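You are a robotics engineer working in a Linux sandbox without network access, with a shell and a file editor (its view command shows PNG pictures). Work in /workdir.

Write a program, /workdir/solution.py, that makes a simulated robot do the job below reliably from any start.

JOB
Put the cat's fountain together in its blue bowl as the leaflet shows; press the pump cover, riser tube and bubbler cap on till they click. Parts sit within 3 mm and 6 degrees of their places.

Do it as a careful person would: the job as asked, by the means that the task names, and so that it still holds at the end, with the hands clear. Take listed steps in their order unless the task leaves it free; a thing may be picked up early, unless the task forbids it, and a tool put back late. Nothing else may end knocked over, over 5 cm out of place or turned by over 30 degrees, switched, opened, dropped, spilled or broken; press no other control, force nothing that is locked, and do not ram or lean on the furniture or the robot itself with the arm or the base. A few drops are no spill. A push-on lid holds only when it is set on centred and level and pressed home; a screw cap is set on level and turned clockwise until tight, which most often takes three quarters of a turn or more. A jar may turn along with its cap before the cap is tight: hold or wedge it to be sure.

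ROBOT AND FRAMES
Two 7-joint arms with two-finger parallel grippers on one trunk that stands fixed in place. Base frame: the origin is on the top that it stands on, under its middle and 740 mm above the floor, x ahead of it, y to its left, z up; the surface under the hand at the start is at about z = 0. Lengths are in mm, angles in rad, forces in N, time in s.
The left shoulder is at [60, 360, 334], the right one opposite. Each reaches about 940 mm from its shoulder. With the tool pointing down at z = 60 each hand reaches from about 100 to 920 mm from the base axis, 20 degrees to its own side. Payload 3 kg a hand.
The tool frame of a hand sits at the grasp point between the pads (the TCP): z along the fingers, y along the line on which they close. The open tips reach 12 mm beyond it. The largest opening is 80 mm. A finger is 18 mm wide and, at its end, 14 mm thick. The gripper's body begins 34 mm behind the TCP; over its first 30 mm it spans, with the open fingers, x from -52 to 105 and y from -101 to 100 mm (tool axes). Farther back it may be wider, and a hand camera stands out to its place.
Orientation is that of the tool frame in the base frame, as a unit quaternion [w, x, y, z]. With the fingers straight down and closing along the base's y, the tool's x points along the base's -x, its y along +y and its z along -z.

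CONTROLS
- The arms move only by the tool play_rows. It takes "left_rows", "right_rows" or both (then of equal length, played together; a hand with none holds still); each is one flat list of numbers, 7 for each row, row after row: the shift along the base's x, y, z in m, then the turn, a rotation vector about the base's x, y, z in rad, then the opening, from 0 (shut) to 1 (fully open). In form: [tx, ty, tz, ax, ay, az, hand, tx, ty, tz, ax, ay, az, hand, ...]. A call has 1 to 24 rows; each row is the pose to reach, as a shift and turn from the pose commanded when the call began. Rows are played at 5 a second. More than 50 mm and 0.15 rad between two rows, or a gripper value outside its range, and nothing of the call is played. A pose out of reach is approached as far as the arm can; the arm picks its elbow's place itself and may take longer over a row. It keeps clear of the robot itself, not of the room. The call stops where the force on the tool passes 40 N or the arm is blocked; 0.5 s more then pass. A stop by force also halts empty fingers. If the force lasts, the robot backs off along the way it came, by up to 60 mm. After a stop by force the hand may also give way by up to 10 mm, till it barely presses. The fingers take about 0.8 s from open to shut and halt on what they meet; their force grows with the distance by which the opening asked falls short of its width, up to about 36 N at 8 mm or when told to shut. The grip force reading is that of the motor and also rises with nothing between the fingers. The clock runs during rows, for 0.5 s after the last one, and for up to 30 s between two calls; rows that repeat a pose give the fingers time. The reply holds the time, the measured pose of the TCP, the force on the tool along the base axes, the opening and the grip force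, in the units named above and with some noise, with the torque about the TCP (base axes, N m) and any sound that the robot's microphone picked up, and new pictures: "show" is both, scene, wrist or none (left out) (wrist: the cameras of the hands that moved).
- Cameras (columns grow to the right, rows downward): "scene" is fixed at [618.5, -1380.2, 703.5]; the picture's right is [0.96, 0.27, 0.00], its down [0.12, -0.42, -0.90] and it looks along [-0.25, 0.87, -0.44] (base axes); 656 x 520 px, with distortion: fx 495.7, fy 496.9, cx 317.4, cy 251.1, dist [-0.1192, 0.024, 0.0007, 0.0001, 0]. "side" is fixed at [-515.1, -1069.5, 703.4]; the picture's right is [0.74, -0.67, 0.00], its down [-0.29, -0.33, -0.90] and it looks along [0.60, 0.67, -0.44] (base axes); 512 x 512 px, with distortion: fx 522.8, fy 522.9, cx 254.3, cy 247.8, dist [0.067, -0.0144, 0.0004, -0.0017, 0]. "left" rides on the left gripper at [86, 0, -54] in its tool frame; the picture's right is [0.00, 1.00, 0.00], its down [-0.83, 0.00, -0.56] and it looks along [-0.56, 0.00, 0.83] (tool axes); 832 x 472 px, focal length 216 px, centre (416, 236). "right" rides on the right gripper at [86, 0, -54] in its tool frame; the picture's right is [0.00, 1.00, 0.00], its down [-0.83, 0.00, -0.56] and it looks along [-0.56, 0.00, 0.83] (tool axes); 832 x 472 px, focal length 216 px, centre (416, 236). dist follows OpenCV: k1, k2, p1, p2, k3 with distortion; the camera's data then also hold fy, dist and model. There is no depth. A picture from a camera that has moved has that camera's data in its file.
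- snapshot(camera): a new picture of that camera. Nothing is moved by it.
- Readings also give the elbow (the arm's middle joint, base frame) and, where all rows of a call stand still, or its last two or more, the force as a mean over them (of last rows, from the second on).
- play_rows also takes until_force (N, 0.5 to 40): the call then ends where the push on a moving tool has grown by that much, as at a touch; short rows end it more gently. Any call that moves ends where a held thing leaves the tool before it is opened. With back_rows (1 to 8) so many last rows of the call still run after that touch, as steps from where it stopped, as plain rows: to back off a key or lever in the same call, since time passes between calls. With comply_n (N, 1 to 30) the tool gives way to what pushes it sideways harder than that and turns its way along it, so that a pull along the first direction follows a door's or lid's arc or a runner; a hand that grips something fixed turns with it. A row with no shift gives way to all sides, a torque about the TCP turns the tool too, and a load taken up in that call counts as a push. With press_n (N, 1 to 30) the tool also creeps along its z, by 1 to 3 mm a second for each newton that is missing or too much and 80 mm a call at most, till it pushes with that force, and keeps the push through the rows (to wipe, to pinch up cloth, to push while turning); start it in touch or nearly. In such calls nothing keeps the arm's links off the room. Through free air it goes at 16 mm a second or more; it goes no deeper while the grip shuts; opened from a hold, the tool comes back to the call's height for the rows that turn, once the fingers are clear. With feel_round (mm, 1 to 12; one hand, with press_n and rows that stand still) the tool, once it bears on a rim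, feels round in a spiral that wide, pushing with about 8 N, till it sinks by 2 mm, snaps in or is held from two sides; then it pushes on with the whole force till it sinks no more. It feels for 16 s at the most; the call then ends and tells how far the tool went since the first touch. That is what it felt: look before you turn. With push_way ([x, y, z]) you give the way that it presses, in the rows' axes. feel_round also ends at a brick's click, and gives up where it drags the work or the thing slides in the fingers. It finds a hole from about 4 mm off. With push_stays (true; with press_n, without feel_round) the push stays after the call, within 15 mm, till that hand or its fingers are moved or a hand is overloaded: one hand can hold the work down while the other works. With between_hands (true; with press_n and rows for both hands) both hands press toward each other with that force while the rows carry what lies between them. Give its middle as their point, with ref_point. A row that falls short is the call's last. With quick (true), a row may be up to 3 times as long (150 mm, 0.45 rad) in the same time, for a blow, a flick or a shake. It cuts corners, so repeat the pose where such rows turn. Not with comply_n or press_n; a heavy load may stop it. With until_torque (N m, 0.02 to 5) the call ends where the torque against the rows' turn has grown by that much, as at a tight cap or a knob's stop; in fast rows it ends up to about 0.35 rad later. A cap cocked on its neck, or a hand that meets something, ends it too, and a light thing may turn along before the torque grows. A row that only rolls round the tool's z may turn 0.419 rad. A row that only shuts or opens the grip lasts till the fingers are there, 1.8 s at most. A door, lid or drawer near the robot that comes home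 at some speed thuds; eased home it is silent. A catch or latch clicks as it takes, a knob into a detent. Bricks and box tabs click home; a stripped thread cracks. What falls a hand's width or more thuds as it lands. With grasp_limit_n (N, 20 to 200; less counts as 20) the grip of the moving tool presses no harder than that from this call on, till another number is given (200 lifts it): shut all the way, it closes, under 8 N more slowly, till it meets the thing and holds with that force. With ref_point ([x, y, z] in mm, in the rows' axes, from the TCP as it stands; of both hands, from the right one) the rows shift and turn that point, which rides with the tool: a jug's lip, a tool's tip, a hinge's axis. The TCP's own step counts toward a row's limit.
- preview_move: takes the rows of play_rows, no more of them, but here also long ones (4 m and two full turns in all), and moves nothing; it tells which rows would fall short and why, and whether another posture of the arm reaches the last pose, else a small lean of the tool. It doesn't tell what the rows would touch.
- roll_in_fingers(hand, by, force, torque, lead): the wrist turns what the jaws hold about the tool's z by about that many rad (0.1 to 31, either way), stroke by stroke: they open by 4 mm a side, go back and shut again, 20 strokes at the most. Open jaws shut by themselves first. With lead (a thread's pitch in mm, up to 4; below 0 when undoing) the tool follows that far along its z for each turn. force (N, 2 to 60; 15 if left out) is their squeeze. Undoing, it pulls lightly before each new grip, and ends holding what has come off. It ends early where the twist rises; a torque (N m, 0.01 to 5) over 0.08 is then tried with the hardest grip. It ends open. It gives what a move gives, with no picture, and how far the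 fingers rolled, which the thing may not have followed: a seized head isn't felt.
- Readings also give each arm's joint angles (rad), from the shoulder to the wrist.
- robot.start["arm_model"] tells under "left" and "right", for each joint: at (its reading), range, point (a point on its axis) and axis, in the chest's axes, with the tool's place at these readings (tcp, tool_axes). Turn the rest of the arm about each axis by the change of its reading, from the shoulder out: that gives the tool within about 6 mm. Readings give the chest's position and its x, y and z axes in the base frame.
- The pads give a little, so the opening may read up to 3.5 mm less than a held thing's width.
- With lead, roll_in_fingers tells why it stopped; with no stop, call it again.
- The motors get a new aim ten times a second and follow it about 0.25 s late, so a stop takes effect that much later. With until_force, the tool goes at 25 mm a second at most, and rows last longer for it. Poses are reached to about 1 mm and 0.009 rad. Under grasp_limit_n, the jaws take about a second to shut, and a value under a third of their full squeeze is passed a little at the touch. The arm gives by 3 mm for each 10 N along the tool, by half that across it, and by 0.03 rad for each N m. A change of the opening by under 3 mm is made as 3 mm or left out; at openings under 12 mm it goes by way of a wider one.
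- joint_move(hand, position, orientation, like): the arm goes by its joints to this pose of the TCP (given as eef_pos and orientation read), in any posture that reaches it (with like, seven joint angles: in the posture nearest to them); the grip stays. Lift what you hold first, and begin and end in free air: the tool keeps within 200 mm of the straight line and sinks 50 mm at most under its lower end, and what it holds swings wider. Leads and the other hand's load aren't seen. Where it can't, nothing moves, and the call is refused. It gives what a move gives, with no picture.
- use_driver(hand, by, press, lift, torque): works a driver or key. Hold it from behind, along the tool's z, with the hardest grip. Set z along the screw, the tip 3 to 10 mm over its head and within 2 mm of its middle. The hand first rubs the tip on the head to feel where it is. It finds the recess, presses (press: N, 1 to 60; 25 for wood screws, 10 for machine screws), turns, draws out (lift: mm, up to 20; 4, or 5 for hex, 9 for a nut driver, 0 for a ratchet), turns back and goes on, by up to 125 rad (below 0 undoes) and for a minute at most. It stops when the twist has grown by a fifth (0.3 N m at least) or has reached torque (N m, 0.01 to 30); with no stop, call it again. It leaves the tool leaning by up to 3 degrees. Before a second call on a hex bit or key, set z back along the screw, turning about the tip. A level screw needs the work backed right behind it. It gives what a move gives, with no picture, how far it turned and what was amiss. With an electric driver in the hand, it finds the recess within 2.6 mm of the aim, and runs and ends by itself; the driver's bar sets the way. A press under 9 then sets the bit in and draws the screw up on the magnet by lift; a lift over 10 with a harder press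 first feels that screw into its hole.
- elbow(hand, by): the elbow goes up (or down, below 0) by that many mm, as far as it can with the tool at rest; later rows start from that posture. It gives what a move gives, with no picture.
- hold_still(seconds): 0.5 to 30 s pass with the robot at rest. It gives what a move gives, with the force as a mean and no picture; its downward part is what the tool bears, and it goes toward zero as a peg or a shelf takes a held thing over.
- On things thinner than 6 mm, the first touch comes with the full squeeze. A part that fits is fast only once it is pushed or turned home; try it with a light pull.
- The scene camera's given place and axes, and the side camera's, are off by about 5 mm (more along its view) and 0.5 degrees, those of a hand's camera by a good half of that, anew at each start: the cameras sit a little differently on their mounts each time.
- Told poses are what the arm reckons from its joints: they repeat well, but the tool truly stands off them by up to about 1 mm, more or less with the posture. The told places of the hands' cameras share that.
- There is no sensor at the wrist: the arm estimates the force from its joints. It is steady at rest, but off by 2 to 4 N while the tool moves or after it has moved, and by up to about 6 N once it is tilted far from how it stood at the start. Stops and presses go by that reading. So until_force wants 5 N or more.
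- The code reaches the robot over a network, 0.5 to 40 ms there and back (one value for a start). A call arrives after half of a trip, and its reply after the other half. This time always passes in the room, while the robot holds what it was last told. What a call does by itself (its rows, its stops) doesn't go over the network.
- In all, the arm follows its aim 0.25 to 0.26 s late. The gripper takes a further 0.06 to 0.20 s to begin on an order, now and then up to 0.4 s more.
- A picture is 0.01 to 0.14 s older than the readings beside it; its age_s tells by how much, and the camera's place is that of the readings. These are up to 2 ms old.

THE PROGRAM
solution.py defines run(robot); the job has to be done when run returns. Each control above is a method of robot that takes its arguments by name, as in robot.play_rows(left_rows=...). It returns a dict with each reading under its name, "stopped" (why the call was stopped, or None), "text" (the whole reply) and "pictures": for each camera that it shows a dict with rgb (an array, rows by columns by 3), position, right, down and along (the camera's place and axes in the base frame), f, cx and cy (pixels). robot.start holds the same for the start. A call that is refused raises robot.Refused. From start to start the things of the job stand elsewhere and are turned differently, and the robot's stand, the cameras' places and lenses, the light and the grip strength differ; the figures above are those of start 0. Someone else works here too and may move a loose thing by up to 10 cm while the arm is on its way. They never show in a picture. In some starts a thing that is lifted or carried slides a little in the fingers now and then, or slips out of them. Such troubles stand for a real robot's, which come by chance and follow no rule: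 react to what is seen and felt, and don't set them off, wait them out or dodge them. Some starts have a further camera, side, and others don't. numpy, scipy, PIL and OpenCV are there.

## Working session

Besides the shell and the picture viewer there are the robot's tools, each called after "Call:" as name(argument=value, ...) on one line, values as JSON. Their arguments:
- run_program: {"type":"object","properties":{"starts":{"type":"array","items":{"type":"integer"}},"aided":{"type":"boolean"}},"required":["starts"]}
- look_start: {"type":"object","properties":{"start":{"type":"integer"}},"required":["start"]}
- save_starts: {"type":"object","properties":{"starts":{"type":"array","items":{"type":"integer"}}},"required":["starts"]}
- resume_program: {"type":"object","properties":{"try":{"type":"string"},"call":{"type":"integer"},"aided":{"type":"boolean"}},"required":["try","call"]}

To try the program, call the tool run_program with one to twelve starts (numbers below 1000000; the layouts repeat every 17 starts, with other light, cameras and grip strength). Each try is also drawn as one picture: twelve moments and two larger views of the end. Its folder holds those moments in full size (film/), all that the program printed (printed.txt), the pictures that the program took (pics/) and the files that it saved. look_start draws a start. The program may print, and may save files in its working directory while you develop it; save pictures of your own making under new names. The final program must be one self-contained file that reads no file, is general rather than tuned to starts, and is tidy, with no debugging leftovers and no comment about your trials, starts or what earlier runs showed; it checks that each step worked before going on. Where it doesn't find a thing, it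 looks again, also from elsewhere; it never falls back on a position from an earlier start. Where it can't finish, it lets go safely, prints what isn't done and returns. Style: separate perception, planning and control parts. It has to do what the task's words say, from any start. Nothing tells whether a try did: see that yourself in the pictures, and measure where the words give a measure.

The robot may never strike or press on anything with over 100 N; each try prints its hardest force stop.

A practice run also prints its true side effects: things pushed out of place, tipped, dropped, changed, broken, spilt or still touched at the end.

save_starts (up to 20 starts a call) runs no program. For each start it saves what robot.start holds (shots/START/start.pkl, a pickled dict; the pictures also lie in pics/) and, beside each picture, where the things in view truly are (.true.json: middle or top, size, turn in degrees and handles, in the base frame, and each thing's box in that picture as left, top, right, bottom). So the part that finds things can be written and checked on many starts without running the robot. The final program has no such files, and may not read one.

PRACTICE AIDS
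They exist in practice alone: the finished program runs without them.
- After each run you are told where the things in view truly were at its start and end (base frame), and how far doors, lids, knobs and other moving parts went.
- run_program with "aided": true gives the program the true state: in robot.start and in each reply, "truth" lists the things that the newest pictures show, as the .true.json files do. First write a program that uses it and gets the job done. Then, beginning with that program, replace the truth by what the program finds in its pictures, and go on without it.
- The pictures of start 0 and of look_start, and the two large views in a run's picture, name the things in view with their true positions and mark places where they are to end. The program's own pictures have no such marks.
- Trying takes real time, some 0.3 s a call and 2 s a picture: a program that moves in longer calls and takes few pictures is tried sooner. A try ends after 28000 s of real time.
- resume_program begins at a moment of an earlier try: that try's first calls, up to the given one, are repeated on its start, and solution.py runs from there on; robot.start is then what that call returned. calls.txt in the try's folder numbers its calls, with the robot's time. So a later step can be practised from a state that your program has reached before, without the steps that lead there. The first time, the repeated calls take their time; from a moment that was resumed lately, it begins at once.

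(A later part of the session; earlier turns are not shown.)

```bash
cd /workdir && ls && wc -l src/*.py
```

```text
build.py
dev
kin.py
kin2.py
old
pics
runs
shots
solution.py
src
start0
tools_truth.py
   117 src/a_head.py
   307 src/b_shape.py
   136 src/c1_view.py
   237 src/c2_fit.py
   142 src/c3_survey.py
   313 src/d1_plan.py
   287 src/d2_handling.py
   118 src/e_control.py
   413 src/f_job.py
  2070 total
```

```bash
cd /workdir && cat src/a_head.py src/e_control.py
```

```text
"""Assemble the cat fountain in its bowl, in the order of the leaflet.

The right arm does the work and sees with its hand camera.  The file has five parts:
the catalogue of parts, perception, planning, control, and the job that ties them together.
Lengths are in mm, angles in rad and forces in N, in the base frame unless said otherwise.
"""
import re
from collections import Counter
from dataclasses import dataclass, field, replace
from functools import cached_property
from itertools import islice, product

import cv2
import numpy as np
from scipy.ndimage import gaussian_filter, maximum_filter, minimum_filter
from scipy.optimize import least_squares
from scipy.sparse.csgraph import dijkstra
from scipy.spatial.transform import Rotation

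UP = np.array([0.0, 0.0, 1.0])


class Trouble(Exception):
    """A step did not go as it should."""


def turn_about(axis, angle):
    """Rotation matrices about x, y or z (axis 0, 1, 2) for an angle or an array of angles."""
    angle = np.asarray(angle, float)
    i, j = (axis + 1) % 3, (axis + 2) % 3
    matrix = np.zeros(angle.shape + (3, 3))
    matrix[..., axis, axis] = 1.0
    matrix[..., i, i] = matrix[..., j, j] = np.cos(angle)
    matrix[..., j, i] = np.sin(angle)
    matrix[..., i, j] = -np.sin(angle)
    return matrix


def unit(vectors):
    return vectors / np.maximum(np.linalg.norm(vectors, axis=-1, keepdims=True), 1e-9)


def apart(points, place):
    """Level distance."""
    return np.linalg.norm((points - place)[..., :2], axis=-1)


def circle(radius, height, count=8):
    return turn_about(2, np.linspace(0, 2 * np.pi, count, endpoint=False)) @ (radius, 0, height)


def box_edges(low, high, spacing):
    """Points along the edges of a box."""
    ticks = [np.linspace(a, b, int((b - a) / spacing) + 2) for a, b in zip(low, high)]
    points = np.stack(np.meshgrid(*ticks), -1).reshape(-1, 3)
    on_face = np.isclose(points, low) | np.isclose(points, high)
    return points[on_face.sum(1) >= 2]


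@dataclass(frozen=True, eq=False)
class Pose:
    """A frame: its origin, and its axes as the columns of a matrix."""
    at: np.ndarray
    axes: np.ndarray = field(default_factory=lambda: np.eye(3))

    def to_outer(self, points):
        return np.asarray(points, float) @ self.axes.T + self.at

    def to_inner(self, points):
        return (np.asarray(points, float) - self.at) @ self.axes

    def carrying(self, inner):
        """The outer pose of a frame that is given in this one."""
        return Pose(self.to_outer(inner.at), self.axes @ inner.axes)

    def inverse(self):
        return Pose(-self.at @ self.axes, self.axes.T)

    def shifted(self, shift):
        return Pose(self.at + shift, self.axes)

    def moved(self, shift, turn):
        """Shifted, and turned about its own origin by a rotation vector, in outer axes."""
        return Pose(self.at + shift, Rotation.from_rotvec(turn).as_matrix() @ self.axes)

    def step_to(self, other):
        """The shift and the rotation vector that lead to another pose."""
        return other.at - self.at, Rotation.from_matrix(other.axes @ self.axes.T).as_rotvec()

    def line_to(self, other, spacing):
        """Poses along the straight way to another pose, without this one."""
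        shift, turn = self.step_to(other)
        count = int(max(np.linalg.norm(shift) / spacing, np.linalg.norm(turn) / 0.12)) + 1
        return [self.moved(shift * k / count, turn * k / count) for k in range(1, count + 1)]


def tool_axes(heading, lean=0.0, roll=0.0):
    """Axes of a tool that points down, with its camera looking along the heading.

    A positive lean swings the fingers towards the heading and lowers the camera;
    the roll then raises one end of the gripper's body.
    """
    return turn_about(2, heading) @ turn_about(1, np.pi - lean) @ turn_about(0, roll)


def heading_of(axes):
    """The heading of a tool, as tool_axes takes it."""
    return np.arctan2(-axes[0, 1], axes[1, 1])


def yaw_of(pose):
    """The heading of an upright frame."""
    return np.arctan2(pose.axes[1, 0], pose.axes[0, 0])


def upright(at, heading=0.0):
    return Pose(np.array(at, float), turn_about(2, heading))


# ======================================================================================
# Control
# ======================================================================================

class Blocked(Exception):
    """The robot will not go to a posture."""

    def __init__(self, joints):
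        super().__init__()
        self.joints = joints


def clicked(reply):
    return bool(re.search(r"heard:.*(snap|click)", reply["text"]))


class Arm:
    """Moves one arm and keeps its latest readings."""
    MOST_ROWS = 24

    def __init__(self, robot, side, readings):
        self.robot, self.side, self.readings = robot, side, readings
        self.kinematics = Kinematics(robot.start["arm_model"][side], robot.start["chest position"])
        self.opening = self.width

    def _reading(self, name):
        return np.array(self.readings[f"{self.side}_{name}"], float)

    @property
    def joints(self):
        return self._reading("joint angles")

    @property
    def width(self):
        return float(self._reading("grip_width"))

    @property
    def grips(self):
        """Whether the fingers press on something between them."""
        return self.width > 2 and self._reading("gripper_force") > 0.35

    @property
    def balls(self):
        return arm_balls(self.kinematics, self.joints)

    @property
    def pose(self):
        turn = Rotation.from_quat(np.roll(self._reading("orientation"), -1))
        return Pose(self._reading("eef_pos"), turn.as_matrix())

    def _rows(self, poses):
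        here, grip = self.pose, float(np.clip(self.opening / FULL_OPENING, 0, 1))
        rows = [np.r_[shift / 1000, turn, grip] for shift, turn in map(here.step_to, poses)]
        return {f"{self.side}_rows": np.concatenate(rows).tolist()}

    def _note(self, reply):
        self.readings.update(reply)
        return reply

    def _false_alarm(self, reply):
        """Whether a move was stopped for a lost load that is still in the fingers, as a soft one may be."""
        return "held thing left" in (reply["stopped"] or "") and self.grips

    def play(self, poses, **options):
        """Lead the tool through poses, one row each."""
        return self._note(self.robot.play_rows(**self._rows(poses), **options))

    def follow(self, corners, spacing=15.0, **options):
        """Lead the tool straight from one pose to the next, until something stops it."""
        poses = [pose for a, b in zip([self.pose, *corners], corners) for pose in a.line_to(b, spacing)]
        while True:
            rows, poses = poses[:self.MOST_ROWS], poses[self.MOST_ROWS:]
            reply = self.play(rows, **options)
            if self._false_alarm(reply):
                poses = rows[np.argmin([np.linalg.norm(row.at - self.pose.at) for row in rows]):][1:] + poses
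            elif reply["stopped"]:
                return reply
            if not poses:
                return reply

    def press_till_click(self):
        """Push down ever harder; whether a click was heard."""
        return any(clicked(self.play([self.pose] * 8, press_n=force, push_way=[0, 0, -1])) for force in (17, 23, 30))

    def move_joints(self, joints):
        """Go straight in joint space, in pieces short enough to keep the way known and to be accepted."""
        start = self.joints
        goals = list(np.linspace(joints, start, int(np.abs(joints - start)[:6].max() / 1.0) + 1, endpoint=False))
        while goals:
            pose = self.kinematics.tool(goals[-1])
            turn = np.roll(Rotation.from_matrix(pose.axes).as_quat(), 1)
            try:
                reply = self._note(self.robot.joint_move(
                    hand=self.side, position=pose.at.tolist(), orientation=turn.tolist(), like=goals[-1].tolist()))
            except self.robot.Refused as refusal:
                if np.abs(goals[-1] - start).max() < 0.15:
                    raise Blocked(goals[-1]) from refusal
                goals.append((goals[-1] + start) / 2)
                continue
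            if self._false_alarm(reply):
                continue
            if reply["stopped"]:
                raise Trouble(f"the {self.side} arm was stopped on its way: {reply['stopped']}")
            start = goals.pop()

    def set_opening(self, opening, **options):
        self.opening = opening
        return self.play([self.pose], **options)

    def grasp(self, opening):
        """Close the fingers; where a soft thing lets them overshoot, they stay there."""
        self.set_opening(opening, grasp_limit_n=40)
        self.opening = min(opening, self.width)

    def snapshot(self):
        return self.robot.snapshot(camera=self.side)["pictures"][self.side]
```

```bash
cd /workdir && cat src/f_job.py
```

```text
# ======================================================================================
# The job
# ======================================================================================

class Job:
    """Ties perception, planning and control together."""
    ATTEMPTS = 7
    PARKING = Pose(np.array([400.0, 300.0, 250.0]), tool_axes(0.0))
    FOLDED = np.array([0, 0, 0, 2.8, 2.7, -0.3, 0])
    LOOKOUTS = [(100, -300), (260, -360), (260, -60), (260, 240), (100, 280)]
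    MORE_LOOKOUTS = [(20, 400), (380, 120), (200, 60), (380, -200), (170, -170), (20, -420)]
    NUDGES = [(0, 0), (0, 0), (1.3, 0), (-1.3, 0), (0, 1.3), (0, -1.3), (2.6, 0), (-2.6, 0)]

    def __init__(self, robot):
        readings = dict(robot.start)
        self.idle_arm, self.arm = Arm(robot, "left", readings), Arm(robot, "right", readings)
        self.planner, self.table = Planner(self.arm.kinematics), Table()
        self.handling = Handling(self.planner, self.table, self.idle_arm.balls)
        self.mount = Pose(np.zeros(3))
        self.survey = self.held = self.grip = self.origin = self.bowl_home = None
        self.at_bowl, self.first_views, self.clutter = self.FOLDED, [], self.table.unexplained

    @property
    def to_do(self):
        return STEPS[max(len(self.table.fitted) - 1, 0):]

    def run(self):
        try:
            self.persist(self.prepare, lambda: None)
            while self.to_do:
                self.persist(self.install, self.recover)
        except Trouble:
            print("Not done:", ", ".join(part.name for part in self.to_do))
        else:
            print("The fountain is assembled.")
        self.withdraw()

    def persist(self, step, remedy):
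        for attempt in range(self.ATTEMPTS):
            try:
                if attempt:
                    remedy()
                return step()
            except Trouble as trouble:
                print(f"{(self.to_do or [BOWL])[0].name}: {trouble}")
        raise Trouble

    # ---- getting about ----

    def travel(self, joints, around, arm=None, level=False):
        arm = arm or self.arm
        planner = self.planner if arm is self.arm else Planner(arm.kinematics)
        if joints is None:
            raise Trouble("no posture of the arm suits")
        for attempt in range(10):
            way = planner.route(arm.joints, joints, around, level and attempt < 5)
            try:
                for posture in way or ():
                    arm.move_joints(posture)
            except Blocked as blocked:
                planner.refused.append(blocked.joints)
                if np.abs(blocked.joints - joints).max() < 0.15:
                    break
                continue
            if way:
                return
        raise Trouble("the arm finds no way")

    def rise(self, height):
        self.arm.follow([self.arm.pose.shifted(max(height - self.arm.pose.at[2], 10) * UP)], until_force=15)

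    def carry(self, station):
        around = replace(self.handling.around(self.held.kind.width, held=self.held), travel_gap=NARROW_GAP)
        level = abs(self.arm.pose.axes[2] @ station.frame.carrying(self.grip).axes[2]) > 0.95
        self.travel(station.joints, around, level=level)
        self.check_grip()

    def park_idle_arm(self):
        around = replace(self.handling.aloft(), other_arm=self.arm.balls)
        choice = Planner(self.idle_arm.kinematics).posture_for([self.PARKING], around, self.idle_arm.joints)
        self.travel(choice and choice[1], around, self.idle_arm)
        self.handling.other_arm = self.idle_arm.balls

    def withdraw(self):
        try:
            self.free_hand()
            self.travel(self.lookout(self.LOOKOUTS[1]), self.handling.aloft())
        except Trouble as trouble:
            print("Could not withdraw:", trouble)

    # ---- looking ----

    def look(self):
        return View(self.arm.snapshot(), self.arm.pose, self.arm.width, self.mount)

    def look_from(self, joints):
        if self.arm.pose.at[2] < 75:
            self.rise(90)
        self.travel(joints, self.handling.aloft())
        return self.look()

    def lookout(self, place):
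        """A posture that has the camera straight above a place, which is given from the arm's foot."""
        headings = np.arctan2(place[1], place[0]) / 2 + np.radians([0, 20, -20, 40, -40])
        target = np.r_[self.arm.kinematics.shoulder[:2] + place, 0]
        return self.handling.posture(self.handling.aimed_at(target, 280, headings, [-34]), self.arm.joints)

    def look_round(self, lookouts, earlier=()):
        postures = (self.lookout(place) for place in lookouts)
        views = [*earlier, *(self.look_from(joints) for joints in postures if joints is not None)]
        self.survey = Survey(views, self.arm.kinematics.shoulder)
        self.table.leaflet_x = self.survey.leaflet_x

    def examine(self, guess):
        """Look, from two sides if possible, how a part rests near a guess; None if it is not there."""
        views = []
        while len(views) < 2 and (joints := self.handling.viewpoint(guess, self.arm.joints, views)) is not None:
            views.append(self.look_from(joints))
        seen = likeliest_rest(views, guess, self.table.things()) if views else None
        return seen.stood_at(0.0) if seen and seen.tilt < 0.12 and abs(seen.pose.at[2]) < 3 else seen

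    def search(self, part):
        """Look closely wherever a part may have fallen."""
        known = self.table.things()
        places = [thing.pose.at for thing in self.survey.find([part], known)]
        places += self.survey.traces(part, known, self.first_views, self.clutter)[:4]
        if part is self.to_do[0]:
            places.insert(2, self.table.seat_of(part).at)
        for place in places:
            seen = self.examine(Thing(part, upright(place)))
            if seen and not any(seen.overlaps(other) for other in self.table.loose if not other.kind.wide):
                self.table.loose.insert(0, seen)
                return

    def take_stock(self, unsure=None):
        """Find the loose things; where some are missing, look closely, and from elsewhere too."""
        wanted = [STAND, *self.to_do]
        for lookouts in ((), self.MORE_LOOKOUTS):
            self.look_round(lookouts, self.survey.views)
            self.table.loose = self.survey.inventory(wanted, self.table.loose, self.table.fitted, unsure)
            for part in lacking(self.to_do, self.table.loose):
                self.search(part)
            if not lacking(wanted, self.table.loose):
                break
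        self.table.unexplained = self.survey.unexplained(self.table.things())

    def prepare(self):
        """Make room, find the bowl, calibrate the camera on it, and find the parts."""
        self.park_idle_arm()
        self.look_round(self.LOOKOUTS)
        if not (bowl := self.survey.find_bowl()):
            self.look_round(self.MORE_LOOKOUTS, self.survey.views)
            bowl = self.survey.find_bowl()
        if not bowl:
            raise Trouble("the bowl is not to be seen")
        place, views = bowl.pose.at, []
        inward = self.arm.kinematics.shoulder - place
        for turn, back in ((0, 0), (1.4, 0), (-1.4, 0), (0, 60)):
            pose = upright(place, np.arctan2(inward[1], inward[0]) + turn).carrying(
                Pose(np.array([-back, 0, 96]), tool_axes(0.0)))
            views.append(self.look_from(self.handling.posture([pose], self.arm.joints if views else self.FOLDED)))
        mount, bowl = calibrate(views, bowl)
        if bowl.support < SEEN:
            raise Trouble("the bowl is not where it was seen")
        self.mount, self.table.fitted, self.at_bowl = mount, [bowl], self.arm.joints
        for view in self.survey.views:
            view.mount_at(mount)
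        self.take_stock()
        self.first_views, self.clutter = self.survey.views, self.table.unexplained

    def confirm(self, thing, view):
        """Measure a loose thing from nearby."""
        seen = track(view, thing, self.table.things(thing), (7, 7, 0), STANDING, any_turn=True)
        if not borne_out(seen):
            self.table.loose.remove(thing)
            raise Trouble("it is not where it was seen")
        self.table.update(thing, seen)
        return seen

    def watch_bowl(self, view, hiding, span=6):
        """Measure the bowl, if enough of it shows; gives the height at which the table seems to be."""
        bowl = self.table.find(BOWL)
        others = self.table.things(bowl) + hiding
        if not measurable(view, bowl, others):
            return 0 * UP
        seen = track(view, bowl, others, (span, span, 0), LEVEL)
        if seen.support < GLIMPSED:
            raise Trouble("the bowl is not where it was seen")
        self.table.move_bowl(seen.pose.at)
        return seen.pose.at[2] * UP

    def watch_held(self, view):
        """Measure how the held part sits in the fingers; gives it in the base frame."""
        part = self.held.kind
        shape = Squashed(part.shape, view.opening + 1.2) if part.soft else part.shape
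        guess = Thing(replace(part, shape=shape), view.tool.carrying(self.held.pose))
        seen = track(view, guess, self.table.things(), (9, 9, 13))
        pose = seen.pose if seen.support > SEEN else guess.pose
        self.held = Thing(part, view.tool.inverse().carrying(pose))
        return Thing(part, pose)

    def aim(self):
        """Look at the held part, the bowl and the part's guide; gives the seat."""
        self.check_grip()
        part, view = self.held.kind, self.look()
        hiding = [self.watch_held(view)]
        lift = self.watch_bowl(view, hiding)
        guide = self.table.find(part.guide)
        others = self.table.things(guide) + hiding
        if part.guide not in (BOWL, HOLDER) and measurable(view, guide, others):
            seen = sight([view], guide.shifted(lift), (0, 0, 0), STANDING, others)
            if seen.support > 0.5:
                self.table.update(guide, seen.shifted((guide.pose.at - seen.pose.at) * UP))
        return self.table.seat_of(part).shifted(lift)

    # ---- handling ----

    def holds(self):
        return self.held and self.arm.grips and -9 < self.arm.width - self.held.kind.width < 7

    def check_grip(self):
        if not self.holds():
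            raise Trouble("it slipped out of the fingers")

    def foot(self):
        return self.arm.pose.to_outer(self.held.pose.at)

    def tool_for(self, axes, foot, top=UP):
        """The pose of the tool, near the given axes, that has the part's foot at a place and its top up, or as given."""
        axes = Rotation.align_vectors(top, axes @ self.held.pose.axes[:, 2])[0].as_matrix() @ axes
        return Pose(foot - axes @ self.held.pose.at, axes)

    def approach(self, station, opening):
        self.arm.set_opening(opening)
        self.travel(station.joints, self.handling.around(opening))

    def come_down(self, corners):
        """Lead the open fingers from the first pose to the last, or back again if they are stopped."""
        self.arm.follow(corners[1:], 8.0, until_force=10)
        if np.linalg.norm(self.arm.pose.at - corners[-1].at) > 2.5:
            self.arm.follow(corners[-2::-1])
            raise Trouble("something is in the fingers' way")

    def take(self, thing, station, grip):
        """Come down on a part, grip it and lift it."""
        part, tool = thing.kind, station.frame.carrying(grip)
        corners = [tool.shifted(step) for step in station.way]
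        self.come_down([*corners, tool])
        self.arm.grasp(part.width - 6 if part.soft else 0)
        spin = upright((0, 0, 0), yaw_of(station.frame.inverse().carrying(thing.pose)) if part.shape.period else 0)
        self.held, self.grip, self.origin = Thing(part, grip.inverse().carrying(spin)), grip, station
        if not self.holds():
            self.let_go(part.opening, corners[::-1])
            raise Trouble("the fingers missed it")
        self.table.loose.remove(thing)
        self.arm.follow(corners[::-1], 10.0)
        self.check_grip()

    def let_go(self, opening, corners):
        """Open and draw back; gives the part as it was left."""
        left = replace(self.held, pose=self.arm.pose.carrying(self.held.pose))
        self.held = None
        self.arm.set_opening(opening)
        self.arm.follow(corners, 10.0)
        return left

    def set_down(self, station):
        """Put the held part down outside its seat."""
        part, frame = self.held.kind, station.frame
        self.carry(station)
        self.watch_held(self.look())
        tool = self.tool_for(frame.carrying(self.grip).axes, frame.at, frame.axes[:, 2])
        self.arm.follow([tool.shifted(10 * UP)], until_force=10)
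        self.arm.follow([tool.shifted(-0.8 * UP)], 2.0, until_force=6)
        self.check_grip()
        left = self.let_go(part.opening, [tool.shifted(station.way[0])])
        self.table.loose.insert(0, left if left.fallen else left.stood_at(Thing(part, frame).spot[2]))

    def view_of(self, thing, earlier=()):
        """A close picture of a thing, from wherever the camera has a free view of it."""
        return self.look_from(self.handling.viewpoint(thing, self.arm.joints, earlier))

    def slide_bowl(self, shift):
        """Hold the bowl by its rim and slide it along the table."""
        if not (station := self.handling.sliding(shift, self.arm.joints)):
            raise Trouble("there is no way to slide the bowl")
        self.approach(station, RIM_OPENING)
        self.watch_bowl(self.look(), [])
        place = self.table.find(BOWL).pose.at
        tool = upright(place, yaw_of(station.frame)).carrying(RIM_GRIP)
        self.come_down([tool.shifted(30 * UP), tool.shifted(18 * UP), tool])
        self.arm.grasp(0)
        if 1 < self.arm.width < 9:
            self.arm.follow([tool.shifted(shift)], 6.0, until_force=15)
            self.table.move_bowl(place + self.arm.pose.at - tool.at)
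        self.arm.set_opening(RIM_OPENING)
        self.arm.follow([self.arm.pose.shifted(30 * UP)])
        self.watch_bowl(self.look(), [], span=22)

    def return_bowl(self):
        """Slide the bowl back if it was slid aside, as soon as the way is free."""
        for _ in range(3):
            if self.bowl_home is None:
                return
            shift = self.bowl_home - self.table.find(BOWL).pose.at
            if np.linalg.norm(shift) < 15:
                self.bowl_home = None
            elif self.handling.sliding(shift, self.arm.joints):
                self.slide_bowl(shift)

    def stage(self, thing):
        """Bring a part nearer to standing in a handy place, or else slide the bowl out of the way for that."""
        if thing.fallen:
            self.table.loose.remove(thing)
            if not (thing := self.examine(thing)):
                raise Trouble("it is not where it was seen")
            self.table.loose.insert(0, thing)
        else:
            thing = self.confirm(thing, self.view_of(thing))
        if transfer := self.handling.staging(thing, self.arm.joints):
            self.approach(transfer.take, thing.kind.opening)
            self.take(thing, transfer.take, transfer.grip)
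            self.set_down(transfer.put)
        elif (shift := self.handling.making_room(thing, self.arm.joints)) is not None:
            if self.bowl_home is None:
                self.bowl_home = self.table.find(BOWL).pose.at
            self.slide_bowl(shift)
        else:
            raise Trouble("there is no way to grip it")

    def fetch(self, part):
        """Take a part as it must be held; gives the station at its seat."""
        for _ in range(9):
            thing = next((thing for thing in self.table.loose if thing.kind is part), None)
            if not thing:
                raise Trouble("it is not to be seen")
            if thing.fallen or not (transfer := self.handling.fitting(thing, self.at_bowl)):
                self.stage(thing)
                continue
            self.approach(transfer.take, part.opening)
            seen = self.confirm(thing, self.look())
            shift = (seen.pose.at - thing.pose.at) * (1, 1, 0)
            station = replace(transfer.take, frame=transfer.take.frame.shifted(shift))
            if self.handling.is_clear(seen, station.frame, transfer.grip):
                self.take(seen, station, transfer.grip)
                return transfer.put
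        raise Trouble("there is no room to grip it")

    def insert(self, station):
        """Lower the held part into its seat, with small changes of aim if it is blocked, and press it home."""
        part, axes = self.held.kind, station.frame.carrying(self.grip).axes
        seat = self.aim()
        entry = (part.entry - part.seat) * UP
        steps = [*station.way, entry + 8 * UP] if len(station.way) > 1 else [entry + 8 * UP]
        self.arm.follow([self.tool_for(axes, seat.at + step) for step in steps], 10.0, until_force=10)
        for nudge in self.NUDGES:
            seat = self.aim().shifted(station.frame.axes[:, :2] @ nudge)
            self.arm.follow([self.tool_for(axes, seat.at + entry + 3 * UP)])
            spacing = max(1.5, (entry[2] + 5) / 22)
            reply = self.arm.follow([self.tool_for(axes, seat.at - 1.5 * UP)], spacing, until_force=15)
            self.check_grip()
            if self.foot()[2] < seat.at[2] + 2.5 and (not part.clicks or clicked(reply) or self.arm.press_till_click()):
                return
            self.arm.follow([self.tool_for(axes, self.foot() * (1, 1, 0) + (part.entry + 8) * UP)], 6.0)
        raise Trouble("it does not go into its seat")

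    def check_seated(self, left):
        """Look, from two sides if need be, whether a part that was let go sits in its place."""
        part = left.kind
        for look in (self.look, lambda: self.view_of(left)):
            view = look()
            seen = track(view, left, self.table.things())
            off = seen.pose.at - self.watch_bowl(view, [seen]) - self.table.seat_of(part).at
            if borne_out(seen) and np.linalg.norm(off) < 2.7 and seen.tilt < np.radians(4.5):
                self.table.fitted.append(seen.stood_at(part.seat))
                return
        self.table.loose.insert(0, seen)
        raise Trouble("it does not sit in its place")

    def install(self):
        part = self.to_do[0]
        station = self.fetch(part)
        self.carry(station)
        self.at_bowl = self.arm.joints
        self.insert(station)
        self.check_seated(self.let_go(part.width + 8, [self.arm.pose.shifted(station.way[-1])]))
        self.return_bowl()

    # ---- after a mishap ----

    def free_hand(self):
        """Rise, and put back what the hand still holds."""
        self.rise(110)
        if self.holds():
            self.set_down(self.origin)
        self.held = None
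        self.arm.set_opening(FULL_OPENING)

    def recover(self):
        self.free_hand()
        self.look_round(self.LOOKOUTS)
        bowl, *contents = self.table.fitted
        seen = self.survey.check(bowl, contents)
        if seen.support < SEEN:
            seen = max(seen, self.survey.check(bowl, contents, 110.0), key=lambda fit: fit.support)
            self.table.move_bowl(seen.pose.at)
        self.take_stock(next((part for part in self.to_do[:1] if not part.wide), None))


def run(robot):
    Job(robot).run()
```

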